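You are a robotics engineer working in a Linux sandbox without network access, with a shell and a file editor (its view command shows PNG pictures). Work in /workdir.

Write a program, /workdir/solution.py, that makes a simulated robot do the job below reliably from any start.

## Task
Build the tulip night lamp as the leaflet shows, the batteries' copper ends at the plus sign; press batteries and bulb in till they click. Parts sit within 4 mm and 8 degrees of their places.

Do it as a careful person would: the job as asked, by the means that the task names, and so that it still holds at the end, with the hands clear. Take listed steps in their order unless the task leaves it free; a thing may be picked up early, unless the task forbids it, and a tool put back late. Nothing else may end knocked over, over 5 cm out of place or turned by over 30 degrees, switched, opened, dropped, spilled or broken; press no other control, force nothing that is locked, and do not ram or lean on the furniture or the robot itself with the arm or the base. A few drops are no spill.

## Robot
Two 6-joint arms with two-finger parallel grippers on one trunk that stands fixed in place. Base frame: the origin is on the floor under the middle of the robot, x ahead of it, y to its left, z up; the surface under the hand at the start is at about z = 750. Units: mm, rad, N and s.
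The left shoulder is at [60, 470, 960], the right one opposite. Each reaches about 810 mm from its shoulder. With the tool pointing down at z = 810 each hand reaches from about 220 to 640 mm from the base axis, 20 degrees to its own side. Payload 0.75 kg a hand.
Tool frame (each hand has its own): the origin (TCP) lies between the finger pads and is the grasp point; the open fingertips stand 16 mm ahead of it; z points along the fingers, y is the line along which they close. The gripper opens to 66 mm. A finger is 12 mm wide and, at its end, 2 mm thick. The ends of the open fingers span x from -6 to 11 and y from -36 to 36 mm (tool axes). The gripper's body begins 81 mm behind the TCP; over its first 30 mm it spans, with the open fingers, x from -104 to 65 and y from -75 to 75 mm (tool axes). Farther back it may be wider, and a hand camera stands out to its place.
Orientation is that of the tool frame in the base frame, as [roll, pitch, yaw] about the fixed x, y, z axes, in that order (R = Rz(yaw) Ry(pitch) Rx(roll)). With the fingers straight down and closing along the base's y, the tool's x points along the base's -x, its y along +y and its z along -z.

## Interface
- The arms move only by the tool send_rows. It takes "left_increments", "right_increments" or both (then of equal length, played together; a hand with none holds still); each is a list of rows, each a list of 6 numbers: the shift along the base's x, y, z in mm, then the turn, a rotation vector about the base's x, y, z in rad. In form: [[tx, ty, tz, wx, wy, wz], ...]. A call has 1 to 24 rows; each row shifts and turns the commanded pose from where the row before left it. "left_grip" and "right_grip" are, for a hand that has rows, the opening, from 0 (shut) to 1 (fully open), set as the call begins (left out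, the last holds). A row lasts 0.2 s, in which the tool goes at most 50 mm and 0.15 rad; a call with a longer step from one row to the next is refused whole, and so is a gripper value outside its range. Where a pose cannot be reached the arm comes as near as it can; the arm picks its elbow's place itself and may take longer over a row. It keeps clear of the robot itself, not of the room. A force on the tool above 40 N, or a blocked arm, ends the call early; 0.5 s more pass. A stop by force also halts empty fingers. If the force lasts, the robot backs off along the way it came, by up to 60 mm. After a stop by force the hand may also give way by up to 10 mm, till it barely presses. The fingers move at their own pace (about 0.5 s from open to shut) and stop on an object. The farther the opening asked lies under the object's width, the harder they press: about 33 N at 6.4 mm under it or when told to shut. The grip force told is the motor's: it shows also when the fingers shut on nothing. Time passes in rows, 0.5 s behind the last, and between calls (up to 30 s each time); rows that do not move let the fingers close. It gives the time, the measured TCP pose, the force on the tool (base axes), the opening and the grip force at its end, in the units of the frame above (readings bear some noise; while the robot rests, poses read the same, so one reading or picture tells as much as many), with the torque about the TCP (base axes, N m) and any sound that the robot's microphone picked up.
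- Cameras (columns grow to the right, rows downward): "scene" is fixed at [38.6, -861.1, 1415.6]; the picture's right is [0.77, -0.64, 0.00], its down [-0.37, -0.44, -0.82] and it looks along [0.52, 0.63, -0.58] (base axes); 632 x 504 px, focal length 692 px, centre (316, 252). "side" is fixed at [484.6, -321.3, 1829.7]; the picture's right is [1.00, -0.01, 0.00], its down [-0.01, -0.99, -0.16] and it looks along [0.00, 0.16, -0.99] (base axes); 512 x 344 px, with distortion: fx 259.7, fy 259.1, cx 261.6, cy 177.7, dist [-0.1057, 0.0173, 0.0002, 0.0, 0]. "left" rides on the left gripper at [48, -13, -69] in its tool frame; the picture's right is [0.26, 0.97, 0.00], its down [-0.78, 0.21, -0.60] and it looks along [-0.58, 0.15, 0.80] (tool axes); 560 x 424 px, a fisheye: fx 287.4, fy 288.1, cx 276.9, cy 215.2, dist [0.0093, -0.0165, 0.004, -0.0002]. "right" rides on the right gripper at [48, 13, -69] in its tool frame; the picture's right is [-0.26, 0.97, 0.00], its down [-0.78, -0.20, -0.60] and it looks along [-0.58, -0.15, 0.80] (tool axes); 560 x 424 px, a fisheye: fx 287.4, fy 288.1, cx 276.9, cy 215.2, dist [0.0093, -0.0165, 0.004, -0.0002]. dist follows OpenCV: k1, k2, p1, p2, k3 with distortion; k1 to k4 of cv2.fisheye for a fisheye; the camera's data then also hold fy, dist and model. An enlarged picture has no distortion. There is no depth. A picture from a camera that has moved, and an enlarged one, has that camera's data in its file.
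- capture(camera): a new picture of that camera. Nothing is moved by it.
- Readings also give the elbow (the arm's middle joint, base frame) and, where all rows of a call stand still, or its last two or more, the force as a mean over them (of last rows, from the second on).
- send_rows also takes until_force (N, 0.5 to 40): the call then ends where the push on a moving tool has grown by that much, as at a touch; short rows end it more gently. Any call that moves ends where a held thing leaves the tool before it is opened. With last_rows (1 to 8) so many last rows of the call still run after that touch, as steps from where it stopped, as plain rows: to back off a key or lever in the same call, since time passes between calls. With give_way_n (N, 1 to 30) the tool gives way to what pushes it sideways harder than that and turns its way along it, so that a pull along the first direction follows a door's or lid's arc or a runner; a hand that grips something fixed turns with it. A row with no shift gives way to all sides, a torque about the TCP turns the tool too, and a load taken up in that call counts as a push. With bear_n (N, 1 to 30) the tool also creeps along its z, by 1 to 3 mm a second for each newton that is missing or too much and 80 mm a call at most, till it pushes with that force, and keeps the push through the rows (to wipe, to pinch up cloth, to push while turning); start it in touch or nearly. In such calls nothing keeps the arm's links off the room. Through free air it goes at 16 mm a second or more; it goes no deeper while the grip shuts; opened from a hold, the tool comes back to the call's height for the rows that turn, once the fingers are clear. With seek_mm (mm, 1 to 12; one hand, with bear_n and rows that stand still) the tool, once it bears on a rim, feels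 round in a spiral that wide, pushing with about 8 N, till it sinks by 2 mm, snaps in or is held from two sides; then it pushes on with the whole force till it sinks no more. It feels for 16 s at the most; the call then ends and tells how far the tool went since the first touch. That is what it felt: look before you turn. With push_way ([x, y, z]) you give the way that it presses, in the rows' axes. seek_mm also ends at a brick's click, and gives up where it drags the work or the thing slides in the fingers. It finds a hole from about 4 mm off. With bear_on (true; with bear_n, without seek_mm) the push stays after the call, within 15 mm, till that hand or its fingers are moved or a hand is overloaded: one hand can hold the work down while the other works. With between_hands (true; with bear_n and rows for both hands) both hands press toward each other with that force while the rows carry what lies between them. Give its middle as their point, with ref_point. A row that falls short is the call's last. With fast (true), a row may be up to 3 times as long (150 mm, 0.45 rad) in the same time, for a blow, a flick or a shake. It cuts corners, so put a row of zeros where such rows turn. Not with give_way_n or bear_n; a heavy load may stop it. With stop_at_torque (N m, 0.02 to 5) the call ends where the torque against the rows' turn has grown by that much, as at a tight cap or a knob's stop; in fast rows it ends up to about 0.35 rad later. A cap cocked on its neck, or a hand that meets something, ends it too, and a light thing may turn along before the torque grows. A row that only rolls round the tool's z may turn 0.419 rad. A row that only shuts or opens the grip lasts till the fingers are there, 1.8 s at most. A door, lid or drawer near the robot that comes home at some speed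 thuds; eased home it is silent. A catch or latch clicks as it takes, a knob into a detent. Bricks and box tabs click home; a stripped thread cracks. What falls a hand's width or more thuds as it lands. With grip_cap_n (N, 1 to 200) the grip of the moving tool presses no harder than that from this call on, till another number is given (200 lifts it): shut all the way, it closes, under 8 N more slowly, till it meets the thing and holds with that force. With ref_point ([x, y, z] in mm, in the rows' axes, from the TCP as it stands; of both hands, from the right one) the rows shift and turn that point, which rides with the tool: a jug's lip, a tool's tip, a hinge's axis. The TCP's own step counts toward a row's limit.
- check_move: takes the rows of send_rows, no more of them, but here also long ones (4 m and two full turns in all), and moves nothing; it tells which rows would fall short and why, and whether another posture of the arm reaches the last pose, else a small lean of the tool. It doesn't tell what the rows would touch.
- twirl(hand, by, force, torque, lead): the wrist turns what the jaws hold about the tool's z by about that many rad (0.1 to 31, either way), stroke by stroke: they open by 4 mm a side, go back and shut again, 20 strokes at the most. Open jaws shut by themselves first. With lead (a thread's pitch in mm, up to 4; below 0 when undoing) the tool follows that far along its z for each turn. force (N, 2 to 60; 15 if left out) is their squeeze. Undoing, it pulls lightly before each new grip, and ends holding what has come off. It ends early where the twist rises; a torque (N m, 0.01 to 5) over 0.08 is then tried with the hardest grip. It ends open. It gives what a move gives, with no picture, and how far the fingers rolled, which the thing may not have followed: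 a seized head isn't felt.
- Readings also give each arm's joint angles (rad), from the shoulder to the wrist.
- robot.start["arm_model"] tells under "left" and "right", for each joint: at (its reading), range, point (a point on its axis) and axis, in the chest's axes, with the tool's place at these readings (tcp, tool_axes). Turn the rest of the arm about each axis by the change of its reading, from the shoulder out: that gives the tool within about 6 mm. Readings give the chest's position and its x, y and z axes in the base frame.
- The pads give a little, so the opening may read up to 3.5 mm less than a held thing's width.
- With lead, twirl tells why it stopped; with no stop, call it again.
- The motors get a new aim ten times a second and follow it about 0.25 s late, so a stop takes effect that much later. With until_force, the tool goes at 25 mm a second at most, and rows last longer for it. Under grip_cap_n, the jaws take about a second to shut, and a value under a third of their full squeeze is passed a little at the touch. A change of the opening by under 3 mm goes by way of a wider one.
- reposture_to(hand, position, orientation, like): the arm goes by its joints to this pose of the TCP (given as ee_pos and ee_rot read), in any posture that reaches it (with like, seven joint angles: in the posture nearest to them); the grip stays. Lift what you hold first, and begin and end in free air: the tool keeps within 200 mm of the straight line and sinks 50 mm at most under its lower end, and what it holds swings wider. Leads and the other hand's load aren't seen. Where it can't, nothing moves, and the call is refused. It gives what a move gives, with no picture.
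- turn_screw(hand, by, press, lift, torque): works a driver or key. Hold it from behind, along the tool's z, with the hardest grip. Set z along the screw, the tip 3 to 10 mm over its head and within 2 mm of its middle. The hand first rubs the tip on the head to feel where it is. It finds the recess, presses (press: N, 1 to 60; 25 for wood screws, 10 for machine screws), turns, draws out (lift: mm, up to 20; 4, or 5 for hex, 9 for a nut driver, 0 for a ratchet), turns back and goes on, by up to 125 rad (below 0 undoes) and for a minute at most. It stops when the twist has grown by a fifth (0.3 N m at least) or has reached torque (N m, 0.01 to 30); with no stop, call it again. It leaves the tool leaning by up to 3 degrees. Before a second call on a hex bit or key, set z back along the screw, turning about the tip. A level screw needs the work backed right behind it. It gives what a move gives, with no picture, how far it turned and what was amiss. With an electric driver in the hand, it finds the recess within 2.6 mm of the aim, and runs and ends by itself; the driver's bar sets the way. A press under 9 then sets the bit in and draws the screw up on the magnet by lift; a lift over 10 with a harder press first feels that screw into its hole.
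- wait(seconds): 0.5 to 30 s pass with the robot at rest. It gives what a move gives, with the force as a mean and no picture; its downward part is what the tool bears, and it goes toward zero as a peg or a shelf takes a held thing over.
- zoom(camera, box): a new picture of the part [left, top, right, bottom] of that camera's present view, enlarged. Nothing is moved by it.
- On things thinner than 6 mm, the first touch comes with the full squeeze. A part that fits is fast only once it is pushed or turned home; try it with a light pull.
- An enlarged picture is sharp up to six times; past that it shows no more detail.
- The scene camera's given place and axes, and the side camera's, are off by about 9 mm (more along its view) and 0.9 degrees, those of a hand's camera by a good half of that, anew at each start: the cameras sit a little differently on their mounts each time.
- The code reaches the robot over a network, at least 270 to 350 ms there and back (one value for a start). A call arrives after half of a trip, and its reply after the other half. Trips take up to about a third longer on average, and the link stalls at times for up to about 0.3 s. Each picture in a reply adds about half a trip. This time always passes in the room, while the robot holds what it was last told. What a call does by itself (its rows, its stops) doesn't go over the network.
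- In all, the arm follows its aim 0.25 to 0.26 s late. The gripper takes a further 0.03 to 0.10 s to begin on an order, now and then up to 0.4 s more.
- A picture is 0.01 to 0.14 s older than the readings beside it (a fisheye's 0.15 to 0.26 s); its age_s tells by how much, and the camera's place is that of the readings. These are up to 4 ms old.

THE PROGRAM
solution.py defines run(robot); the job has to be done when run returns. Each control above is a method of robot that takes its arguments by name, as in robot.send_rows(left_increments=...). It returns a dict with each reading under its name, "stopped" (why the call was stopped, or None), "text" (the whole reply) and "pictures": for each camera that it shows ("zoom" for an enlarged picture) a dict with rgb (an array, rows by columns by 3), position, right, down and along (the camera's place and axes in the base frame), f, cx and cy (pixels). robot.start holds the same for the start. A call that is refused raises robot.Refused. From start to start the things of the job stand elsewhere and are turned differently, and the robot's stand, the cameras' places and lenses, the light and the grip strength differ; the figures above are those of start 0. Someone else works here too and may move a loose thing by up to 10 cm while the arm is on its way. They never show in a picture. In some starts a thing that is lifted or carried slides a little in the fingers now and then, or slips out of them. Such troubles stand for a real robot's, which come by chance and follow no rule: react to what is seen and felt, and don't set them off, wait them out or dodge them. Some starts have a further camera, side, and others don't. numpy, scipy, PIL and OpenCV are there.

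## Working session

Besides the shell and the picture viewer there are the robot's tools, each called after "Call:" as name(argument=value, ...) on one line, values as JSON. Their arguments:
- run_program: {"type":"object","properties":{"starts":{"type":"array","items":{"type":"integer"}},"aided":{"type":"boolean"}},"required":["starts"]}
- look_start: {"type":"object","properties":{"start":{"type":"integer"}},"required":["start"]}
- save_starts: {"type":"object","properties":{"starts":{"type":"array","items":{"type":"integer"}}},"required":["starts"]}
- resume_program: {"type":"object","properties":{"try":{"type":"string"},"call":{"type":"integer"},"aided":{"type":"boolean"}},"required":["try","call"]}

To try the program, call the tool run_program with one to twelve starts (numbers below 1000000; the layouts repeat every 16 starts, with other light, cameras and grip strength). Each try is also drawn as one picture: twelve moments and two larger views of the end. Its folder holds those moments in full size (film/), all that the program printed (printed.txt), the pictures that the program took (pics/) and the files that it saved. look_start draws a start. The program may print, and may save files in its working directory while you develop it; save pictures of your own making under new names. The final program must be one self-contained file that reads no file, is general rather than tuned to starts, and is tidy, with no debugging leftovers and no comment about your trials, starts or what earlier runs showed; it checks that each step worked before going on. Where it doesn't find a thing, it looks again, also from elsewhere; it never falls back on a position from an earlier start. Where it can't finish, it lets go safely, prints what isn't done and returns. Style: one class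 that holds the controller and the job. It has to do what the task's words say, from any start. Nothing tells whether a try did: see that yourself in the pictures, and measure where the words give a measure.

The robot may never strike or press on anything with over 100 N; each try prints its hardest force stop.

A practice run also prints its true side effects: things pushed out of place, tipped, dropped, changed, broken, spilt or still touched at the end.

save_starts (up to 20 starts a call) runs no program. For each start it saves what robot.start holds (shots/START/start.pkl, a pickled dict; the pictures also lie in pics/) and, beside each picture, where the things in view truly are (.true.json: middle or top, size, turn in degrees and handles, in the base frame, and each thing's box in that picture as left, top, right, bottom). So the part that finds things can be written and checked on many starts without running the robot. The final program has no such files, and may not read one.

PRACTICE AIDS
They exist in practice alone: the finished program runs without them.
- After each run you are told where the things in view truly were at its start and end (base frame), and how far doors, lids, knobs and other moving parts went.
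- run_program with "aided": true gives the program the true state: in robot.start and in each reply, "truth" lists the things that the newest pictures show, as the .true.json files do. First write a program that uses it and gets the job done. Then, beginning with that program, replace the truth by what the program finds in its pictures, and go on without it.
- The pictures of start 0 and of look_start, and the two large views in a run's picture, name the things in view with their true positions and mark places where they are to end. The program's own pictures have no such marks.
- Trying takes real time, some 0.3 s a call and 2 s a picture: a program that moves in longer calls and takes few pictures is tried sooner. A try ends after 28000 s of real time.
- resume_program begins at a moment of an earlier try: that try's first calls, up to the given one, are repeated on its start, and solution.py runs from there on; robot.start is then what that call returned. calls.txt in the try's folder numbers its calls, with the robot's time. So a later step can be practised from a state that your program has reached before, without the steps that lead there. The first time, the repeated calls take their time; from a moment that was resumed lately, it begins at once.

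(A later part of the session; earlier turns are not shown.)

Call:
run_program(starts=[209,210,212,214,215,218,220,222,223,224,234,238], aided=true)

```text
start 209: the program ran to its end; ended at 1046 s after 550 calls; force stops 0; side effects: none; picture: runs/038_start209/film.png
truly, at the start (base frame, mm): wooden lamp foot middle [492.0, -62.0, 771.0], turned 180.0 degrees; green moss deck middle [331.0, -147.0, 770.0], turned -23.0 degrees; pink chenille tulip middle [378.0, 215.0, 810.0], turned -90.0 degrees; pink chenille tulip middle [378.0, 140.0, 810.0], turned -90.0 degrees; pink chenille tulip middle [378.0, 65.0, 810.0], turned -90.0 degrees; clear dome middle [395.0, -330.0, 842.0], turned 0.0 degrees; pink bow ring middle [330.0, -39.0, 757.0], turned -3.0 degrees; teal battery middle [255.0, 229.0, 765.0], turned -150.0 degrees; teal battery middle [228.0, 53.0, 757.0], turned 73.0 degrees; plug-in bulb middle [392.0, 315.0, 757.0], turned -56.0 degrees; dome board middle [315.0, -268.0, 754.0], turned -89.0 degrees; tulip board middle [335.0, 140.0, 764.0], turned -90.0 degrees; green floral tape roll middle [510.0, 395.0, 756.0], turned -90.0 degrees; night lamp leaflet middle [710.0, 15.0, 926.0], turned -90.0 degrees
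truly, at the end (base frame, mm): wooden lamp foot middle [492.0, -62.0, 771.0], turned -180.0 degrees; green moss deck middle [493.0, -61.0, 792.0], turned -58.0 degrees; pink chenille tulip middle [508.0, -54.0, 839.0], turned -151.0 degrees; pink chenille tulip middle [478.0, -52.0, 839.0], turned -130.0 degrees; pink chenille tulip middle [496.0, -81.0, 839.0], turned -57.0 degrees; clear dome middle [550.0, -292.0, 806.0], turned -125.0 degrees; pink bow ring middle [330.0, -39.0, 757.0], turned -3.0 degrees; teal battery middle [492.0, -41.0, 770.0], turned 179.0 degrees; teal battery middle [492.0, -83.0, 770.0], turned 179.0 degrees; plug-in bulb middle [493.0, -62.0, 814.0], turned 2.0 degrees; dome board middle [315.0, -267.0, 754.0], turned -89.0 degrees; spare glue stick middle [475.0, 520.0, 753.0], turned -86.0 degrees; green floral tape roll middle [510.0, 395.0, 756.0], turned -90.0 degrees; pliers middle [548.0, 498.0, 758.0], turned -80.0 degrees; tulip board middle [335.0, 140.0, 764.0], turned -90.0 degrees
truly, parts that move: glue gun switch turns from -12 (shut) to 12 (open) degrees: 12 at the start, 12 to 12 on the way, 12 at the end; glue gun trigger turns from 0 (shut) to 22 (open) degrees: -0 at the start, -0 to -0 on the way, -0 at the end
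Stopped: the dome was lost. Not in the lamp: dome, ring.

start 210: the program ran to its end; ended at 1052 s after 522 calls; force stops 0; side effects: none; picture: runs/038_start210/film.png
truly, at the start (base frame, mm): wooden lamp foot middle [489.0, -175.0, 771.0], turned -88.0 degrees; green moss deck middle [461.0, -371.0, 770.0], turned -113.0 degrees; pink chenille tulip middle [462.0, 117.0, 810.0], turned -87.0 degrees; pink chenille tulip middle [466.0, 42.0, 810.0], turned -87.0 degrees; pink chenille tulip middle [469.0, -33.0, 810.0], turned -87.0 degrees; clear dome middle [451.0, -523.0, 842.0], turned 63.0 degrees; pink bow ring middle [356.0, -162.0, 757.0], turned 1.0 degrees; teal battery middle [411.0, 173.0, 762.0], turned -102.0 degrees; teal battery middle [412.0, 242.0, 757.0], turned -13.0 degrees; plug-in bulb middle [589.0, -319.0, 757.0], turned 134.0 degrees; tulip board middle [423.0, 40.0, 764.0], turned -87.0 degrees; green floral tape roll middle [610.0, 295.0, 756.0], turned -90.0 degrees; pliers middle [648.0, 398.0, 758.0], turned -80.0 degrees; dome board middle [451.0, -432.0, 754.0], turned -97.0 degrees
truly, at the end (base frame, mm): wooden lamp foot middle [489.0, -174.0, 771.0], turned -88.0 degrees; green moss deck middle [489.0, -173.0, 792.0], turned -88.0 degrees; pink chenille tulip middle [513.0, -171.0, 839.0], turned -145.0 degrees; pink chenille tulip middle [476.0, -160.0, 839.0], turned -121.0 degrees; pink chenille tulip middle [481.0, -194.0, 839.0], turned -62.0 degrees; clear dome middle [489.0, -174.0, 869.0], turned 107.0 degrees; pink bow ring middle [484.0, -175.0, 935.0], turned -87.0 degrees; teal battery middle [510.0, -173.0, 770.0], turned -87.0 degrees; teal battery middle [468.0, -175.0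, 769.0], turned -88.0 degrees; plug-in bulb middle [489.0, -173.0, 814.0], turned 96.0 degrees; dome board middle [451.0, -432.0, 754.0], turned -97.0 degrees; spare glue stick middle [575.0, 420.0, 753.0], turned -86.0 degrees

start 212: the program ran to its end; ended at 1080 s after 540 calls; force stops 0; side effects: none; picture: runs/038_start212/film.png
truly, at the start (base frame, mm): wooden lamp foot middle [292.0, -141.0, 771.0], turned -162.0 degrees; green moss deck middle [282.0, -330.0, 770.0], turned 128.0 degrees; pink chenille tulip middle [356.0, 172.0, 810.0], turned -87.0 degrees; pink chenille tulip middle [360.0, 97.0, 810.0], turned -87.0 degrees; pink chenille tulip middle [364.0, 22.0, 810.0], turned -87.0 degrees; clear dome middle [300.0, -516.0, 842.0], turned -6.0 degrees; pink bow ring middle [480.0, -158.0, 757.0], turned -94.0 degrees; teal battery middle [271.0, 212.0, 765.0], turned 58.0 degrees; teal battery middle [418.0, 81.0, 762.0], turned -11.0 degrees; plug-in bulb middle [286.0, 154.0, 765.0], turned 4.0 degrees; tulip board middle [318.0, 95.0, 764.0], turned -87.0 degrees; dome board middle [317.0, -404.0, 754.0], turned -92.0 degrees; green floral tape roll middle [510.0, 345.0, 756.0], turned -90.0 degrees; night lamp leaflet middle [741.0, -47.0, 926.0], turned -89.0 degrees
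truly, at the end (base frame, mm): wooden lamp foot middle [292.0, -140.0, 771.0], turned -162.0 degrees; green moss deck middle [293.0, -140.0, 792.0], turned -161.0 degrees; pink chenille tulip middle [305.0, -121.0, 839.0], turned -155.0 degrees; pink chenille tulip middle [277.0, -133.0, 839.0], turned -135.0 degrees; pink chenille tulip middle [299.0, -155.0, 839.0], turned -47.0 degrees; clear dome middle [293.0, -141.0, 869.0], turned 67.0 degrees; pink bow ring middle [292.0, -137.0, 935.0], turned -164.0 degrees; teal battery middle [286.0, -120.0, 770.0], turned -163.0 degrees; teal battery middle [299.0, -160.0, 769.0], turned -163.0 degrees; plug-in bulb middle [293.0, -140.0, 814.0], turned 1.0 degrees; dome board middle [317.0, -404.0, 754.0], turned -92.0 degrees; spare glue stick middle [475.0, 470.0, 753.0], turned -86.0 degrees; green floral tape roll middle [510.0, 345.0, 756.0], turned -90.0 degrees; pliers middle [548.0, 448.0, 758.0], turned -80.0 degrees

start 214: the program ran to its end; ended at 1029 s after 534 calls; force stops 0; side effects: none; picture: runs/038_start214/film.png
truly, at the start (base frame, mm): wooden lamp foot middle [566.0, -191.0, 771.0], turned -90.0 degrees; green moss deck middle [591.0, -358.0, 767.0], turned -29.0 degrees; pink chenille tulip middle [440.0, 96.0, 810.0], turned -86.0 degrees; pink chenille tulip middle [446.0, 22.0, 810.0], turned -86.0 degrees; pink chenille tulip middle [451.0, -53.0, 810.0], turned -86.0 degrees; clear dome middle [397.0, -516.0, 842.0], turned -95.0 degrees; pink bow ring middle [417.0, -152.0, 757.0], turned 142.0 degrees; teal battery middle [582.0, -17.0, 757.0], turned -71.0 degrees; teal battery middle [423.0, 227.0, 757.0], turned -47.0 degrees; plug-in bulb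 middle [399.0, 13.0, 765.0], turned -12.0 degrees; tulip board middle [403.0, 19.0, 764.0], turned -86.0 degrees; green floral tape roll middle [610.0, 295.0, 756.0], turned -90.0 degrees
truly, at the end (base frame, mm): wooden lamp foot middle [566.0, -191.0, 771.0], turned -90.0 degrees; green moss deck middle [566.0, -190.0, 792.0], turned 30.0 degrees; pink chenille tulip middle [589.0, -186.0, 839.0], turned -131.0 degrees; pink chenille tulip middle [553.0, -172.0, 839.0], turned -118.0 degrees; pink chenille tulip middle [559.0, -205.0, 839.0], turned -64.0 degrees; clear dome middle [565.0, -191.0, 869.0], turned -36.0 degrees; pink bow ring middle [561.0, -191.0, 935.0], turned -90.0 degrees; teal battery middle [587.0, -191.0, 769.0], turned -91.0 degrees; teal battery middle [545.0, -191.0, 770.0], turned -90.0 degrees; plug-in bulb middle [566.0, -190.0, 814.0], turned -151.0 degrees; dome board middle [465.0, -449.0, 754.0], turned -89.0 degrees; spare glue stick middle [575.0, 420.0, 753.0], turned -86.0 degrees
truly, parts that move: glue gun switch turns from -12 (shut) to 12 (open) degrees: 12 at the start, 12 to 12 on the way, 12 at the end
FORCED tie

start 215: the program ran to its end; ended at 994 s after 516 calls; force stops 0; side effects: none; picture: runs/038_start215/film.png
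truly, at the start (base frame, mm): wooden lamp foot middle [495.0, -137.0, 771.0], turned -180.0 degrees; green moss deck middle [327.0, -336.0, 770.0], turned -157.0 degrees; pink chenille tulip middle [340.0, 116.0, 810.0], turned -91.0 degrees; pink chenille tulip middle [339.0, 41.0, 810.0], turned -91.0 degrees; pink chenille tulip middle [338.0, -34.0, 810.0], turned -91.0 degrees; clear dome middle [545.0, -305.0, 834.0], turned 91.0 degrees; pink bow ring middle [344.0, -136.0, 757.0], turned 0.0 degrees; teal battery middle [281.0, -6.0, 765.0], turned -91.0 degrees; teal battery middle [384.0, 307.0, 757.0], turned -145.0 degrees; plug-in bulb middle [355.0, -227.0, 761.0], turned 13.0 degrees; tulip board middle [297.0, 41.0, 764.0], turned -91.0 degrees; dome board middle [334.0, -389.0, 754.0], turned -96.0 degrees; night lamp leaflet middle [722.0, -42.0, 926.0], turned -89.0 degrees; lilac pipe cleaner middle [762.0, -264.0, 778.0]; lilac pipe cleaner middle [762.0, -261.0, 768.0]; lilac pipe cleaner middle [766.0, -259.0, 774.0]
truly, at the end (base frame, mm): wooden lamp foot middle [494.0, -137.0, 771.0], turned -180.0 degrees; green moss deck middle [495.0, -136.0, 792.0], turned -60.0 degrees; pink chenille tulip middle [513.0, -130.0, 839.0], turned -100.0 degrees; pink chenille tulip middle [477.0, -122.0, 839.0], turned -122.0 degrees; pink chenille tulip middle [495.0, -160.0, 839.0], turned -66.0 degrees; clear dome middle [493.0, -137.0, 869.0], turned 146.0 degrees; pink bow ring middle [493.0, -132.0, 935.0], turned 178.0 degrees; teal battery middle [494.0, -158.0, 769.0], turned -180.0 degrees; teal battery middle [494.0, -116.0, 769.0], turned 179.0 degrees; plug-in bulb middle [495.0, -136.0, 814.0], turned 66.0 degrees; dome board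 middle [334.0, -390.0, 754.0], turned -96.0 degrees; spare glue stick middle [475.0, 470.0, 753.0], turned -86.0 degrees; green floral tape roll middle [510.0, 345.0, 756.0], turned -90.0 degrees; pliers middle [548.0, 448.0, 758.0], turned -80.0 degrees

start 218: the program ran to its end; ended at 971 s after 494 calls; force stops 0; side effects: none; picture: runs/038_start218/film.png
truly, at the start (base frame, mm): wooden lamp foot middle [585.0, -230.0, 771.0], turned -99.0 degrees; green moss deck middle [410.0, -416.0, 770.0], turned 80.0 degrees; pink chenille tulip middle [478.0, 65.0, 810.0], turned -90.0 degrees; pink chenille tulip middle [478.0, -10.0, 810.0], turned -90.0 degrees; pink chenille tulip middle [478.0, -85.0, 810.0], turned -90.0 degrees; clear dome middle [582.0, -571.0, 840.0], turned 101.0 degrees; pink bow ring middle [374.0, 137.0, 757.0], turned 67.0 degrees; teal battery middle [557.0, 21.0, 757.0], turned -94.0 degrees; teal battery middle [389.0, -199.0, 757.0], turned 72.0 degrees; plug-in bulb middle [433.0, -252.0, 757.0], turned 0.0 degrees; tulip board middle [435.0, -10.0, 764.0], turned -90.0 degrees; green floral tape roll middle [610.0, 245.0, 756.0], turned -90.0 degrees
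truly, at the end (base frame, mm): wooden lamp foot middle [584.0, -230.0, 771.0], turned -99.0 degrees; green moss deck middle [585.0, -230.0, 792.0], turned 142.0 degrees; pink chenille tulip middle [605.0, -236.0, 839.0], turned -97.0 degrees; pink chenille tulip middle [576.0, -207.0, 839.0], turned -141.0 degrees; pink chenille tulip middle [571.0, -242.0, 839.0], turned -108.0 degrees; clear dome middle [582.0, -571.0, 840.0], turned 101.0 degrees; pink bow ring middle [374.0, 139.0, 757.0], turned 69.0 degrees; teal battery middle [564.0, -227.0, 769.0], turned -99.0 degrees; teal battery middle [605.0, -233.0, 769.0], turned -99.0 degrees; plug-in bulb middle [586.0, -230.0, 814.0], turned 180.0 degrees; dome board middle [472.0, -499.0, 754.0], turned -87.0 degrees; spare glue stick middle [575.0, 370.0, 753.0], turned -86.0 degrees
FORCED tie
Stopped: the tulip was lost. Not in the lamp: tulip, dome, ring.

start 220: the program ran to its end; ended at 934 s after 463 calls; force stops 0; side effects: none; picture: runs/038_start220/film.png
truly, at the start (base frame, mm): wooden lamp foot middle [478.0, -242.0, 771.0], turned -43.0 degrees; green moss deck middle [439.0, -491.0, 770.0], turned -1.0 degrees; pink chenille tulip middle [347.0, 82.0, 810.0], turned -80.0 degrees; pink chenille tulip middle [361.0, 9.0, 810.0], turned -80.0 degrees; pink chenille tulip middle [374.0, -65.0, 810.0], turned -80.0 degrees; clear dome middle [286.0, -589.0, 842.0], turned 75.0 degrees; pink bow ring middle [335.0, -176.0, 757.0], turned 162.0 degrees; teal battery middle [307.0, -61.0, 765.0], turned -164.0 degrees; teal battery middle [290.0, -343.0, 757.0], turned -134.0 degrees; plug-in bulb middle [333.0, -243.0, 757.0], turned 68.0 degrees; tulip board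 middle [319.0, 1.0, 764.0], turned -80.0 degrees; green floral tape roll middle [510.0, 245.0, 756.0], turned -90.0 degrees; dome board middle [355.0, -546.0, 754.0], turned -94.0 degrees; night lamp leaflet middle [725.0, -144.0, 926.0], turned -88.0 degrees; pink pipe cleaner flower middle [608.0, 80.0, 769.0], turned -84.0 degrees; spare glue stick middle [475.0, 370.0, 753.0], turned -86.0 degrees
truly, at the end (base frame, mm): wooden lamp foot middle [478.0, -241.0, 771.0], turned -43.0 degrees; green moss deck middle [478.0, -241.0, 792.0], turned -43.0 degrees; pink chenille tulip middle [497.0, -227.0, 839.0], turned -111.0 degrees; pink chenille tulip middle [487.0, -258.0, 839.0], turned -99.0 degrees; pink chenille tulip middle [456.0, -234.0, 839.0], turned -128.0 degrees; clear dome middle [478.0, -241.0, 869.0], turned 122.0 degrees; pink bow ring middle [475.0, -244.0, 935.0], turned -45.0 degrees; teal battery middle [463.0, -256.0, 769.0], turned -44.0 degrees; teal battery middle [492.0, -226.0, 770.0], turned -43.0 degrees; plug-in bulb middle [478.0, -241.0, 814.0], turned -158.0 degrees; dome board middle [355.0, -546.0, 754.0], turned -94.0 degrees; spare glue stick middle [475.0, 370.0, 753.0], turned -86.0 degrees; pliers middle [548.0, 348.0, 758.0], turned -80.0 degrees; green floral tape roll middle [510.0, 245.0, 756.0], turned -90.0 degrees
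FORCED tie

start 222: the program ran to its end; ended at 906 s after 473 calls; force stops 0; side effects: none; picture: runs/038_start222/film.png
truly, at the start (base frame, mm): wooden lamp foot middle [484.0, -58.0, 771.0], turned -87.0 degrees; green moss deck middle [416.0, -295.0, 770.0], turned 176.0 degrees; pink chenille tulip middle [414.0, 262.0, 810.0], turned -98.0 degrees; pink chenille tulip middle [404.0, 188.0, 810.0], turned -98.0 degrees; pink chenille tulip middle [393.0, 114.0, 810.0], turned -98.0 degrees; clear dome middle [391.0, -428.0, 842.0], turned 88.0 degrees; pink bow ring middle [554.0, 61.0, 757.0], turned -84.0 degrees; teal battery middle [393.0, 323.0, 762.0], turned 56.0 degrees; teal battery middle [323.0, -123.0, 757.0], turned -134.0 degrees; plug-in bulb middle [373.0, -193.0, 765.0], turned 55.0 degrees; tulip board middle [362.0, 194.0, 764.0], turned -98.0 degrees; dome board middle [436.0, -328.0, 754.0], turned -99.0 degrees; green floral tape roll middle [560.0, 445.0, 756.0], turned -90.0 degrees; night lamp leaflet middle [748.0, 60.0, 926.0], turned -91.0 degrees
truly, at the end (base frame, mm): wooden lamp foot middle [485.0, -57.0, 771.0], turned -87.0 degrees; green moss deck middle [485.0, -57.0, 792.0], turned 153.0 degrees; pink chenille tulip middle [500.0, -56.0, 839.0], turned -18.0 degrees; pink chenille tulip middle [471.0, -36.0, 839.0], turned -147.0 degrees; pink chenille tulip middle [474.0, -70.0, 839.0], turned -108.0 degrees; clear dome middle [484.0, -58.0, 869.0], turned 146.0 degrees; pink bow ring middle [480.0, -58.0, 935.0], turned -85.0 degrees; teal battery middle [463.0, -58.0, 769.0], turned -87.0 degrees; teal battery middle [506.0, -56.0, 769.0], turned -88.0 degrees; plug-in bulb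 middle [485.0, -57.0, 814.0], turned 60.0 degrees; dome board middle [436.0, -328.0, 754.0], turned -99.0 degrees; tulip board middle [362.0, 194.0, 764.0], turned -98.0 degrees; green floral tape roll middle [560.0, 445.0, 756.0], turned -90.0 degrees; spare glue stick middle [525.0, 570.0, 753.0], turned -86.0 degrees
truly, parts that move: glue gun trigger turns from 0 (shut) to 22 (open) degrees: -0 at the start, -0 to -0 on the way, -0 at the end; glue gun switch turns from -12 (shut) to 12 (open) degrees: 12 at the start, 12 to 12 on the way, 12 at the end

start 223: the program ran to its end; ended at 964 s after 498 calls; force stops 0; side effects: none; picture: runs/038_start223/film.png
truly, at the start (base frame, mm): wooden lamp foot middle [344.0, -154.0, 771.0], turned 89.0 degrees; green moss deck middle [403.0, -367.0, 770.0], turned -83.0 degrees; pink chenille tulip middle [428.0, 165.0, 810.0], turned -90.0 degrees; pink chenille tulip middle [428.0, 90.0, 810.0], turned -90.0 degrees; pink chenille tulip middle [428.0, 15.0, 810.0], turned -90.0 degrees; clear dome middle [373.0, -506.0, 842.0], turned 87.0 degrees; pink bow ring middle [519.0, -102.0, 757.0], turned -39.0 degrees; teal battery middle [522.0, 60.0, 757.0], turned 67.0 degrees; teal battery middle [445.0, 246.0, 757.0], turned -138.0 degrees; plug-in bulb middle [416.0, 251.0, 757.0], turned -67.0 degrees; tulip board middle [385.0, 90.0, 764.0], turned -90.0 degrees; green floral tape roll middle [560.0, 345.0, 756.0], turned -90.0 degrees; spare glue stick middle [525.0, 470.0, 753.0], turned -86.0 degrees; night lamp leaflet middle [727.0, -39.0, 926.0], turned -89.0 degrees; pliers middle [598.0, 448.0, 758.0], turned -80.0 degrees; dome board middle [413.0, -445.0, 754.0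], turned -83.0 degrees
truly, at the end (base frame, mm): wooden lamp foot middle [344.0, -154.0, 771.0], turned 89.0 degrees; green moss deck middle [345.0, -153.0, 792.0], turned -31.0 degrees; pink chenille tulip middle [352.0, -138.0, 839.0], turned -160.0 degrees; pink chenille tulip middle [358.0, -170.0, 839.0], turned -71.0 degrees; pink chenille tulip middle [321.0, -152.0, 839.0], turned -127.0 degrees; clear dome middle [344.0, -153.0, 869.0], turned 149.0 degrees; pink bow ring middle [349.0, -153.0, 935.0], turned 88.0 degrees; teal battery middle [323.0, -154.0, 769.0], turned 89.0 degrees; teal battery middle [365.0, -154.0, 770.0], turned 89.0 degrees; plug-in bulb middle [345.0, -153.0, 814.0], turned 8.0 degrees; dome board middle [413.0, -445.0, 754.0], turned -83.0 degrees; spare glue stick middle [525.0, 470.0, 753.0], turned -86.0 degrees; green floral tape roll middle [560.0, 345.0, 756.0], turned -90.0 degrees
truly, parts that move: glue gun trigger turns from 0 (shut) to 22 (open) degrees: -0 at the start, -0 to -0 on the way, -0 at the end

start 224: the program ran to its end; ended at 1009 s after 514 calls; force stops 0; side effects: none; picture: runs/038_start224/film.png
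truly, at the start (base frame, mm): wooden lamp foot middle [574.0, -199.0, 771.0], turned -176.0 degrees; green moss deck middle [432.0, -387.0, 770.0], turned -43.0 degrees; pink chenille tulip middle [469.0, 109.0, 810.0], turned -85.0 degrees; pink chenille tulip middle [476.0, 34.0, 810.0], turned -85.0 degrees; pink chenille tulip middle [483.0, -40.0, 810.0], turned -85.0 degrees; clear dome middle [485.0, -574.0, 842.0], turned -80.0 degrees; pink bow ring middle [578.0, -63.0, 757.0], turned 49.0 degrees; teal battery middle [376.0, 168.0, 757.0], turned 165.0 degrees; teal battery middle [416.0, -211.0, 757.0], turned 26.0 degrees; plug-in bulb middle [341.0, -239.0, 757.0], turned 136.0 degrees; tulip board middle [434.0, 30.0, 764.0], turned -85.0 degrees; dome board middle [476.0, -487.0, 754.0], turned -91.0 degrees; green floral tape roll middle [610.0, 295.0, 756.0], turned -90.0 degrees
truly, at the end (base frame, mm): wooden lamp foot middle [574.0, -199.0, 771.0], turned -176.0 degrees; green moss deck middle [574.0, -199.0, 792.0], turned -57.0 degrees; pink chenille tulip middle [587.0, -185.0, 839.0], turned -144.0 degrees; pink chenille tulip middle [576.0, -223.0, 839.0], turned -84.0 degrees; pink chenille tulip middle [558.0, -192.0, 839.0], turned -127.0 degrees; clear dome middle [574.0, -198.0, 869.0], turned -56.0 degrees; pink bow ring middle [574.0, -194.0, 935.0], turned -176.0 degrees; teal battery middle [573.0, -178.0, 769.0], turned -176.0 degrees; teal battery middle [575.0, -220.0, 770.0], turned -177.0 degrees; plug-in bulb middle [574.0, -199.0, 814.0], turned 66.0 degrees; dome board middle [476.0, -487.0, 754.0], turned -91.0 degrees; spare glue stick middle [575.0, 420.0, 753.0], turned -86.0 degrees
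truly, parts that move: glue gun trigger turns from 0 (shut) to 22 (open) degrees: -0 at the start, -0 to -0 on the way, -0 at the end; glue gun switch turns from -12 (shut) to 12 (open) degrees: 12 at the start, 12 to 12 on the way, 12 at the end
FORCED tie

start 234: the program ran to its end; ended at 1186 s after 577 calls; force stops 0; side effects: none; picture: runs/038_start234/film.png
truly, at the start (base frame, mm): wooden lamp foot middle [585.0, -230.0, 771.0], turned -99.0 degrees; green moss deck middle [410.0, -416.0, 770.0], turned 80.0 degrees; pink chenille tulip middle [478.0, 65.0, 810.0], turned -90.0 degrees; pink chenille tulip middle [478.0, -10.0, 810.0], turned -90.0 degrees; pink chenille tulip middle [478.0, -85.0, 810.0], turned -90.0 degrees; clear dome middle [582.0, -571.0, 840.0], turned 101.0 degrees; pink bow ring middle [374.0, 137.0, 757.0], turned 67.0 degrees; teal battery middle [557.0, 21.0, 757.0], turned -94.0 degrees; teal battery middle [389.0, -199.0, 757.0], turned 72.0 degrees; plug-in bulb middle [433.0, -252.0, 757.0], turned 0.0 degrees; tulip board middle [435.0, -10.0, 764.0], turned -90.0 degrees; dome board middle [472.0, -499.0, 754.0], turned -87.0 degrees
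truly, at the end (base frame, mm): wooden lamp foot middle [585.0, -229.0, 771.0], turned -99.0 degrees; green moss deck middle [586.0, -229.0, 792.0], turned 141.0 degrees; pink chenille tulip middle [604.0, -227.0, 839.0], turned -161.0 degrees; pink chenille tulip middle [581.0, -208.0, 839.0], turned -150.0 degrees; pink chenille tulip middle [573.0, -240.0, 839.0], turned -87.0 degrees; clear dome middle [586.0, -230.0, 869.0], turned 128.0 degrees; pink bow ring middle [582.0, -230.0, 935.0], turned -101.0 degrees; teal battery middle [564.0, -226.0, 769.0], turned -100.0 degrees; teal battery middle [606.0, -232.0, 769.0], turned -98.0 degrees; plug-in bulb middle [586.0, -229.0, 814.0], turned 73.0 degrees; dome board middle [472.0, -499.0, 754.0], turned -87.0 degrees; spare glue stick middle [575.0, 370.0, 753.0], turned -86.0 degrees
FORCED tie

start 238: the program ran to its end; ended at 1066 s after 537 calls; force stops 0; side effects: none; picture: runs/038_start238/film.png
truly, at the start (base frame, mm): wooden lamp foot middle [484.0, -58.0, 771.0], turned -87.0 degrees; green moss deck middle [416.0, -295.0, 770.0], turned 176.0 degrees; pink chenille tulip middle [414.0, 262.0, 810.0], turned -98.0 degrees; pink chenille tulip middle [404.0, 188.0, 810.0], turned -98.0 degrees; pink chenille tulip middle [393.0, 114.0, 810.0], turned -98.0 degrees; clear dome middle [391.0, -428.0, 842.0], turned 88.0 degrees; pink bow ring middle [554.0, 61.0, 757.0], turned -84.0 degrees; teal battery middle [393.0, 323.0, 762.0], turned 56.0 degrees; teal battery middle [323.0, -123.0, 757.0], turned -134.0 degrees; plug-in bulb middle [373.0, -193.0, 765.0], turned 55.0 degrees; tulip board middle [362.0, 194.0, 764.0], turned -98.0 degrees; dome board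 middle [436.0, -328.0, 754.0], turned -99.0 degrees
truly, at the end (base frame, mm): wooden lamp foot middle [484.0, -58.0, 771.0], turned -87.0 degrees; green moss deck middle [484.0, -57.0, 792.0], turned 152.0 degrees; pink chenille tulip middle [502.0, -60.0, 839.0], turned -42.0 degrees; pink chenille tulip middle [470.0, -37.0, 839.0], turned -155.0 degrees; pink chenille tulip middle [477.0, -79.0, 839.0], turned -108.0 degrees; clear dome middle [485.0, -58.0, 869.0], turned 148.0 degrees; pink bow ring middle [481.0, -58.0, 935.0], turned -87.0 degrees; teal battery middle [463.0, -59.0, 769.0], turned -87.0 degrees; teal battery middle [505.0, -57.0, 770.0], turned -88.0 degrees; plug-in bulb middle [484.0, -57.0, 814.0], turned 62.0 degrees; dome board middle [436.0, -328.0, 754.0], turned -99.0 degrees; tulip board middle [362.0, 194.0, 764.0], turned -98.0 degrees; green floral tape roll middle [560.0, 445.0, 756.0], turned -90.0 degrees; spare glue stick middle [525.0, 570.0, 753.0], turned -86.0 degrees
truly, parts that move: glue gun switch turns from -12 (shut) to 12 (open) degrees: 12 at the start, 12 to 12 on the way, 12 at the end
```

```bash
cd /workdir; python3 r2.py 038 | cut -c1-420; awk '/=== install dome/{f=1} f' runs/038_start209/log.txt | sed 's/  */ /g' | cut -c1-170 | head -48
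```

```text
209 BATT@71 |l90/5* P |r-75/2 P BATT@142 |r90/6 P s10/3 DECK@189 |r12/0 P BULB@216 |l55/0 P TULI@253 |l48/4 P chk(T 3 0) TULI@293 |r40/1 P TULI@333 |r33/1 P DOME@375 |r32/0 LOST P- RuntimeError: the dome was los
210 BATT@97 |l75/5* P s4/1 |r-75/1 P BATT@164 |l120/6* P s4/0 |r-90/0 P DECK@229 |r12/0 P- |r12/0 P BULB@265 |r90/3 P TULI@295 |r48/4 P- |r40/2 P TULI@353 |r33/0 P chk(T 1 4) TULI@397 |r25/0 P DOME@438 |r22/0 P RING@477 |r-0/3 ! ! P ! slid s5/1
212 BATT@75 |l105/7* P s4/0 |r-90/2 P BATT@137 |l-90/8* P |r-90/3 P DECK@203 |r-0/0 P BULB@232 |l75/9 P TULI@267 |l40/1 P chk(N 0 0) TULI@315 |r33/0 P TULI@358 |r25/0 P DOME@401 |r22/0 P RING@445 |r-0/0 ! P slid X PUSH0.06 |r-0/0 SQ ! |r15/0 SQ
214 BATT@90 |l75/9* P |r-75/4 P BATT@152 |l135/16* P s4/1 |r-90/1 P DECK@222 |r12/0 P BULB@253 |r-75/7* P |r55/0 P TULI@315 |r40/0 P chk(T 2 4) TULI@356 |r25/0 P TULI@406 |r25/0 P DOME@446 |r32/0 P RING@488 |r-15/2 P
215 BATT@90 |l-75/5* P |r-75/1 P BATT@151 |r-90/0 P DECK@183 |r12/0 P BULB@212 |r55/1 P TULI@244 |r33/0 P TULI@282 |r25/0 P s3/1 TULI@321 |r25/0 P DOME@363 |r22/0 P ! LOST X |r22/0 P ! LOST X |r22/0 P RING@435 |r-15/0 ! P X PUSH0.24 |r15/0 SQ !
218 BATT@82 |l135/27* P slid s12/20 slid slid |r105/7* P |r90/1 P BATT@197 |r90/1 P DECK@228 |r12/0 P BULB@259 |r55/0 P TULI@290 |r40/0 P chk(T 1 4) TULI@332 |r25/0 P chk(N 0 0) TULI@383 |r25/0 P slid chk(N 0 0) RuntimeError: the tulip was lo
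220 BATT@103 |r-90/0 P BATT@139 |r-90/0 slid P DECK@172 |r12/0 ! LOST P- |r12/0 P BULB@215 |r65/1 P TULI@248 |r25/0 P TULI@294 |r25/0 P TULI@334 |r25/0 P chk(N 0 0) DOME@378 |r22/0 P RING@416 |r-0/1 ! P
222 BATT@78 |l90/5* P |r-75/1 P BATT@139 |r-75/1 P DECK@169 |r12/0 P BULB@198 |r55/0 P TULI@227 |l48/3 P chk(T 3 3) TULI@270 |l40/1 P TULI@312 |r33/1 P- |r40/1 P DOME@364 |r32/0 P RING@403 |l30/15* P |r30/5 ! P s2/6
223 BATT@82 |l105/7* P |r90/0 P BATT@143 |l-60/10* P s5/0 |r90/0 P DECK@207 |r12/0 P BULB@236 |l55/1 P TULI@266 |l40/2 P chk(N 0 0) TULI@318 |r33/0 P TULI@358 |r25/0 P DOME@401 |r22/0 LOST P- |r12/0 P RING@456 |r15/2 ! P
224 BATT@99 |l-75/7* P |r-75/2 P- |r-60/3 P BATT@178 |r75/1 P DECK@209 |r12/0 P BULB@238 |r55/0 P TULI@269 |r48/4 P TULI@315 |r40/0 P chk(N 0 0) TULI@358 |r25/0 P ! P DOME@431 |r32/0 P RING@471 |r15/4 ! P ! ! s5/3
234 BATT@96 |l-135/23* P s4/2 |r105/6* P |r90/1 P BATT@198 |r90/1 P DECK@232 |r12/0 P BULB@264 |r55/0 P TULI@296 |r40/0 P chk(N 0 0) TULI@344 |r33/0 P TULI@394 |r25/0 P chk(T 1 4) DOME@441 |r32/0 P RING@480 |l15/7* ! P |r15/3 P- |r-15/4 ! slid P
238 BATT@79 |l90/5* P |r-75/1 P BATT@144 |r-75/1 P DECK@177 |r12/0 P BULB@210 |r55/0 P TULI@240 |l48/3 P TULI@289 |l40/1 P TULI@328 |r33/2 P- |r40/2 P chk(N 0 0) DOME@391 |r32/0 P RING@435 |l30/15* ! P- |l-30/17* ! P |r30/6 ! P slid chk(T 2 4)
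[375 771s] === install dome
[377 776s] fit find dome 0.96 moved [ 0.6 -1.6 -0.3 -0.1 -0.1 0. ] vs [-2.3 -4.4 -0.4]
[377 776s] plan dome [ 392.7 -334.1 757.6] right cost 0.7 final lean 32 gap 36
[378 783s] mv r [-25.2 53. -35.8 -6.6 -40.4 -75.9] -> [ 396.1 -332.5 967.2] F [0.7 0.7 3.2] gap 36.1 g0.0
[379 784s] mv r [-25.2 53. -35.8 -6.6 -40.4 -75.9] -> [ 396. -332.2 966. ] F [ 0.4 -0.3 2.5] gap 36.1 g0.1
[380 784s] fit track dome 0.95 moved [-0.7 0.2 0.1 0. 0.1 0. ] vs [-3. -4.3 -0.3]
[381 788s] mv r [ -4.5 -4.6 -13.9 4.3 4.7 -1.3] -> [ 390.7 -337.5 951.5] F [1.2 0.8 3.4] gap 36.1 g0.1
[382 789s] mv r [ 0.1 2.3 -5.1 0. 0. 0. ] -> [ 391.3 -335.2 946.4] F [0.4 0.7 3.1] gap 36.1 g0.1
[383 790s] mv r [-0.8 0.6 -8.1 0. 0. 0. ] -> [ 390.7 -334.5 938.1] F [ 0.5 -0.3 3.1] gap 36.1 g0.0
[384 792s] mv r [-0.2 -0.1 -8.1 0. 0. 0. ] -> [ 391. -333.7 929.9] F [0.9 0.9 3.3] gap 36.1 g0.1
[385 794s] mv r [-0.6 -0.9 -7.9 0. 0. 0. ] -> [ 389.9 -334.2 921.4] F [1.1 0.1 2.9] gap 36.1 g0.2
[386 796s] mv r [0. 0. 0. 0. 0. 0.] -> [ 389.9 -334.6 921. ] F [-1.4 0.2 5. ] gap 14.8 g32.7
[387 798s] mv r [ 2.3 1.6 56.8 0.9 -1.3 -0.1] -> [ 390.6 -336.1 964.4] F [ 0.9 -1.2 -3.8] gap 0.2 g25.4
[387 798s] lost dome [ 391.9 -336.2 750.3]
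[388 800s] mv r [0. 0. 0. 0. 0. 0.] -> [ 390.7 -335.6 965.7] F [ 1.7 0.8 -2.2] gap 35.8 g0.0
[389 802s] mv r [-0.7 -0.2 40.1 0. 0. 0. ] -> [ 390.3 -336.9 1004. ] F [ 0.7 -0.4 -4.1] gap 35.8 g0.0
[389 802s] picked False
[391 806s] fit find dome 0.03 moved [-15.3 8.1 -2.1 -0.8 -0.6 0. ] vs [-173.8 -34.9 26.2]
[393 806s] fit detect dome 0.15 moved [ 14.7 -2.6 3.2 0.5 -0.2 -75. ] vs [-126.2 -228.1 37.9]
[394 806s] fit detect dome 0.12 moved [ 13.1 1.7 3.3 -0.3 -0.5 -75. ] vs [ -59.9 -120.2 38.1]
[395 806s] fit detect dome 0.28 moved [ 26.8 23. -4.6 0.7 0.7 -150. ] vs [-214.1 17.5 30.1]
[397 813s] fit find dome 0.10 moved [-13. -16.6 -5.7 0.1 2.1 -0. ] vs [-167.6 -60.8 22.5]
[399 813s] fit detect dome 0.19 moved [ 25.6 -16.2 -1.9 -0.6 0.2 150. ] vs [-280.3 -110.5 32.8]
[400 813s] fit detect dome 0.22 moved [ 22. -23. -12.5 -0.3 -0.8 30. ] vs [-237.9 -32.5 22.3]
[401 813s] fit detect dome 0.10 moved [ 21.6 -2.1 5. 0.4 -1.6 165.1] vs [ -74.1 -140. 39.8]
[404 822s] fit detect dome 0.21 moved [ 23.6 -1.9 -8.1 0.3 -0.8 150.1] vs [-351.6 -251.7 26.7]
[405 822s] fit detect dome 0.15 moved [-8.4 -3. -9.9 1. 0.8 14.9] vs [-305.1 -84.9 24.7]
[406 822s] fit detect dome 0.18 moved [ 6.1 -18.5 6.5 0.2 1.2 74.9] vs [-220.2 71.6 41.1]
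[409 828s] fit detect dome 0.49 moved [ 22.8 15.5 15. 0.9 1. -150. ] vs [-150.7 -353.9 49.6]
[410 828s] fit detect dome 0.05 moved [ 28.5 -10.6 -1.4 0.8 0.3 150. ] vs [-208.4 -84.4 33.4]
[411 828s] fit detect dome 0.09 moved [ 11.1 -10.3 -10.8 -0.9 0.8 75. ] vs [-211.5 73. 23.8]
[414 834s] fit detect dome 0.25 moved [-8.4 -9.4 -3.3 0.8 -0. 14.9] vs [-81.2 151.4 31.5]
[415 834s] fit detect dome 0.26 moved [-9.1 -9.2 15.5 -1.2 0.2 15.1] vs [ -72.1 -230.4 50.1]
[416 834s] fit detect dome 0.26 moved [ 6.4 -4.8 13.1 -1.8 -0.6 15.1] vs [ -45.3 -192.7 47.8]
[419 842s] fit detect dome 0.14 moved [ -6.9 10.2 1.7 -0.2 0.5 -15. ] vs [-304.2 2.2 36.4]
[420 842s] fit detect dome 0.19 moved [ 20.7 16.1 9.1 0.2 2. -149.9] vs [-216.8 164.1 43.7]
[421 842s] fit detect dome 0.13 moved [ 17.4 4.5 1.1 0.5 1.1 180. ] vs [-290.9 159. 35.8]
[424 848s] fit detect dome 0.30 moved [ 14.6 -13.9 -4.3 0.4 1.3 60. ] vs [-62.1 236.8 30.4]
[425 848s] fit detect dome 0.13 moved [ 16.5 7.8 14. -1.7 0.5 -180. ] vs [-213.1 159.3 48.8]
[426 848s] fit detect dome 0.20 moved [ 15.1 15.8 12.4 -1. -0.7 -105. ] vs [-215.7 115.3 47.2]
[429 854s] fit detect dome 0.19 moved [ 15.6 22.6 4.7 -1.1 0.8 -89.9] vs [-64.6 257.8 39.4]
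[430 854s] fit detect dome 0.19 moved [ -0.5 -5.8 6.5 0.5 0.6 -45. ] vs [ -62.2 -152.3 41.1]
[431 854s] fit detect dome 0.31 moved [ 22. 15. 14.5 0.2 -0.9 -135.1] vs [ -37.8 -104.7 49.2]
[434 864s] fit detect dome 0.35 moved [ 27.1 -7.4 -9.8 1.1 0.4 150. ] vs [-351.9 -361.2 25. ]
[435 864s] fit detect dome 0.36 moved [-14.1 -2. 7. -0.6 0. -45. ] vs [-188.5 -505.6 41.7]
[436 864s] fit detect dome 0.38 moved [ 4.1 0.6 2.3 -0.9 0.4 -44.9] vs [-187.1 -507.9 37.1]
[439 871s] fit detect dome 0.46 moved [ 23.4 0.9 12. 0.6 -0.1 150. ] vs [-148.8 -431.7 46.8]
[440 871s] fit detect dome 0.54 moved [ 12.9 -8.1 4.2 0. 0.9 165. ] vs [-188. -496.1 38.9]
```

```bash
cd /workdir && awk '/=== install tulip/{n++} n>=3' runs/038_start218/log.txt | grep -v " mv " | sed 's/  */ /g' | cut -c1-130 | head -50
```

```text
[383 760s] === install tulip
[385 764s] fit find tulip 0.90 moved [-0.2 0.9 -1. 1.4 4.2 -0. ] vs [ 1.3 1.2 -0.6]
[387 770s] fit track tulip 0.92 moved [-0.3 0.6 -1.9 -0.6 0.2 0. ] vs [ 1.2 2.3 -2.5]
[387 770s] plan tulip [477.1 -80.9 755.2] right cost 0.0 final lean 25 gap 36
[389 773s] fit track tulip 0.93 moved [ 0. 0.1 0.4 0. 0. -0. ] vs [ 1.2 2.4 -2.1]
[389 773s] fit track board 0.61 moved [ 0.8 -0.4 0. 0. -0. -0.2] vs [1.4 0.8 0. ]
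[397 788s] fit track board 0.80 moved [-0.5 1.8 0. -0. -0. 0.2] vs [0.9 2.6 0. ]
[398 788s] fit held tulip 0.92 moved [ 2. 2.3 0.2 1.8 -1.3 0.5] vs [ 1.5 2.3 -3.3]
[398 788s] picked True
[400 794s] fit track deck 0.86 moved [ 0.5 -0.2 -0.1 -0. -0.1 -0. ] vs [2.4 2.9 1.1]
[400 794s] fit held tulip 0.93 moved [-0.1 -0. 0.2 0.3 -0. 0.3] vs [ 1.4 2.3 -0.7]
[400 794s] tip [-17.4 -5.3 1.7]
[408 808s] fit track deck 0.86 moved [-0.2 0.1 0.1 -0.1 -0. -0. ] vs [2.2 3. 1.2]
[408 808s] fit slid tulip 0.76 moved [12.2 2.9 1.2 2.3 -6.9 1.7] vs [ 0.2 1.6 -1.6]
[408 808s] tip [4.7 1.1 0.9]
[412 816s] fit track deck 0.82 moved [ 0.2 -0.2 -0.1 -0.1 0.1 0.1] vs [2.3 2.9 1.2]
[412 816s] fit held tulip 0.87 moved [ 1.2 0.5 -0.8 0.1 -0.8 0.2] vs [ 2.3 2.1 -1.4]
[419 827s] sunk -2.15
[420 827s] fit track deck 0.84 moved [ 0. -0.1 0. -0.1 0.1 -0. ] vs [2.4 2.7 1.2]
[420 827s] fit held tulip 0.84 moved [-1.9 -0.4 -0.1 -0.3 1.1 0.2] vs [ 1.8 1.1 -1.5]
[420 827s] seated True 2.87 0.59 False
[422 833s] placed True
[423 833s] fit track deck 0.80 moved [-0.2 0.1 -0.2 -0. 0. -0.2] vs [2.2 2.8 1. ]
[423 833s] fit track tulip 0.43 moved [ 0.2 1.1 -0. -1.7 1.3 -0. ] vs [5.2 2. 0.6]
[423 833s] checked None 0.0 0.0
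[425 838s] fit find tulip 0.31 moved [-0.6 2.1 13.7 0.2 -0.8 0. ] vs [ 2.5 1.2 14.3]
[427 838s] fit detect tulip 0.22 moved [ 7.2 7.4 -7.6 0.1 0.4 -0. ] vs [ 91.6 104.5 -37.1]
[428 838s] fit detect tulip 0.47 moved [-9.9 -7. 7.4 0.9 -0.1 -0. ] vs [111.5 166.8 -22.1]
[429 838s] fit detect tulip 0.79 moved [ 177.6 54.8 2.8 -0. 0. -149.9] vs [124.5 14.7 -24.4]
[431 847s] fit find tulip 0.66 moved [ 1.3 -7.2 -42.7 -11.9 20.4 -0.3] vs [131.4 11.2 -46.7]
[433 854s] fit track tulip 0.24 moved [ 1.9 0.8 -1.1 0.1 -0.3 -0.1] vs [133.1 12. -48.1]
[435 854s] fit detect tulip 0.16 moved [ 7.1 7.2 -9.9 0.7 0.2 0. ] vs [ 99.9 -33.9 -39.4]
[436 854s] fit detect tulip 0.12 moved [10.9 10.9 -3.4 -0.3 -0.2 0. ] vs [103.2 90.7 -32.9]
[439 862s] fit detect tulip 0.11 moved [-13.2 -10.4 5.3 -0.1 -0. 0. ] vs [-314.2 -415.7 -24.2]
[440 862s] fit detect tulip 0.11 moved [ 5.4 -17.1 0.4 -0. -0.2 -0. ] vs [-225.7 -422.5 -29.1]
[441 862s] fit detect tulip 0.14 moved [-14.9 -16.4 1.1 -0. -0.3 0. ] vs [-271.1 -421.8 -28.4]
[444 867s] fit detect tulip 0.67 moved [16.6 -0.5 -0.8 0. -0.1 0. ] vs [ 9. 8.7 -30.3]
[445 867s] fit detect tulip 0.21 moved [-3.7 2.6 15.7 -0.1 0.1 -0. ] vs [117.9 210.5 -13.8]
[446 867s] fit detect tulip 0.10 moved [ 1.6 -3.1 10.6 -0.1 -0.1 0. ] vs [ 80.6 102.3 -18.9]
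[447 867s] fit detect tulip 0.77 moved [ 14.8 -30.4 -8.9 -0. -0.1 20.5] vs [ 33.2 17.1 -62.1]
[449 878s] fit find tulip 0.00 moved [-17.9 5.3 2.1 0. -0. -0. ] vs [ 15.3 22.4 -60. ]
[451 878s] fit detect tulip 0.72 moved [ 0.6 -1.7 9.5 2. -0.4 0. ] vs [ 16.7 -6.4 -20. ]
[452 878s] fit detect tulip 0.10 moved [-4.2 -1.7 13.3 -0. 0. -0. ] vs [ 25.8 -38. -16.2]
[453 878s] fit detect tulip 0.67 moved [ 40.3 -76. -24.8 14.4 -25.5 59.6] vs [ 62.4 49.1 -80.2]
[454 878s] fit detect tulip 0.73 moved [ 30.5 -66.8 55.9 -17.9 38.8 48.5] vs [ 36.1 26.2 -33.3]
[455 878s] fit detect tulip 0.81 moved [ 47.8 -63.5 -35.5 11.2 -23.9 57.2] vs [ 24.5 4.4 -41.1]
[457 896s] fit find tulip 0.80 moved [ 13.8 6.6 -15.9 16.9 -8.9 -1.3] vs [ 4.7 29.4 -43.9]
[460 904s] fit track tulip 0.00 moved [-0.5 0.7 -0.2 0.1 0.7 -0.5] vs [ 5. 29.8 -44.3]
[462 904s] fit detect tulip 0.41 moved [-11. 12.8 -4.3 -2. 2.7 -0. ] vs [ 16.5 -77.3 -33.9]
[463 904s] fit detect tulip 0.12 moved [11.4 -7. 2.5 0. -0. -0. ] vs [ 46.4 31. -27. ]
```

```bash
cd /workdir && ls runs/038_start218/f42[0-9]*.jpg runs/038_start218/f43[0-3]*.jpg; python3 mont.py pics/t218.png 4 1 $(ls runs/038_start218/f420*tulip.jpg runs/038_start218/f423*tulip.jpg runs/038_start218/f425*.jpg runs/038_start218/f429*.jpg runs/038_start218/f431*.jpg runs/038_start218/f444*.jpg runs/038_start218/f455*.jpg runs/038_start218/f457*.jpg); sed -n 1,94p src/d_vision.py | grep -n "def \|stem\|pink"; grep -n "def outline" -A42 src/b_solid.py
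```

```text
runs/038_start218/f420_145_track_deck.jpg
runs/038_start218/f420_146_held_tulip.jpg
runs/038_start218/f423_147_track_deck.jpg
runs/038_start218/f423_148_track_tulip.jpg
runs/038_start218/f425_149_find_tulip.jpg
runs/038_start218/f427_150_detect_tulip.jpg
runs/038_start218/f428_151_detect_tulip.jpg
runs/038_start218/f429_152_detect_tulip.jpg
runs/038_start218/f431_153_find_tulip.jpg
runs/038_start218/f433_154_track_tulip.jpg
5:def ramp(x, zero, one):
9:def band(x, a, b, c, d):
20:    'stem': lambda h, s, v: band(h, 112, 128, 165, 178) * ramp(s, .2, .35) * ramp(v, .04, .09),
24:    'pink': lambda h, s, v: band(h, -48, -38, -14, -4) * ramp(s, .18, .3) * ramp(v, .1, .2),
33:def member(colour, rgb):
39:def colour_gains(rgb):
46:def tint(view, colour, blur):
54:def lens_of(picture):
60:def camera_of(picture):
65:def bend(k, t):
69:def project(lens, points):
78:def pixels_of(view, points):
82:def rays_of(view, pixels):
90:def sample(image, pixels, outside=None):
113:def outline(shape, eye, others=()):
114-    """The edges of a shape that can be seen from the eye, past the others [(shape, its pose)]."""
115-    found, eye = [], np.linalg.solve(shape.squash, eye)
116-    for part in shape.pieces:
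117-        edges_of = lathe_edges if part.kind == 'lathe' else prism_edges
118-        for points, tangents, ways, colour in edges_of(part, apply(part.back, eye), shape.step):
119-            R = part.T[:3, :3].T
120-            found.append((apply(part.T, points), tangents @ R, ways @ R, np.full(len(points), colour, 'U8'),
121-                          np.full(len(points), part.merges)))
122-    points, tangents, ways, colours, merges = (np.concatenate(column) for column in zip(*found))
123-    rays = unit(eye - points)
124-    ways = unit(np.cross(rays, tangents)) * np.sign((np.cross(rays, tangents) * ways).sum(1))[:, None]
125-    steps = np.geomspace(.8, 2 * shape.radius, 32)
126-    keep = np.ones(len(points), bool)
127-    for part in shape.pieces:
128-        keep &= ~pierced(part, points + .1 * ways, rays, steps, keep)
129-        if part.merges:
130-            keep &= ~pierced(part, points + .5 * ways, -rays, steps - .8, merges & (colours == part.colours[1]))
131-    for other, T in others:
132-        for part in opaque(other):
133-            keep &= ~pierced(part, apply(inv(T), points), rays @ T[:3, :3], np.geomspace(1.5, 160, 64), keep)
134-    return (*(vectors[keep] @ shape.squash for vectors in (points, tangents, ways)), colours[keep])
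```

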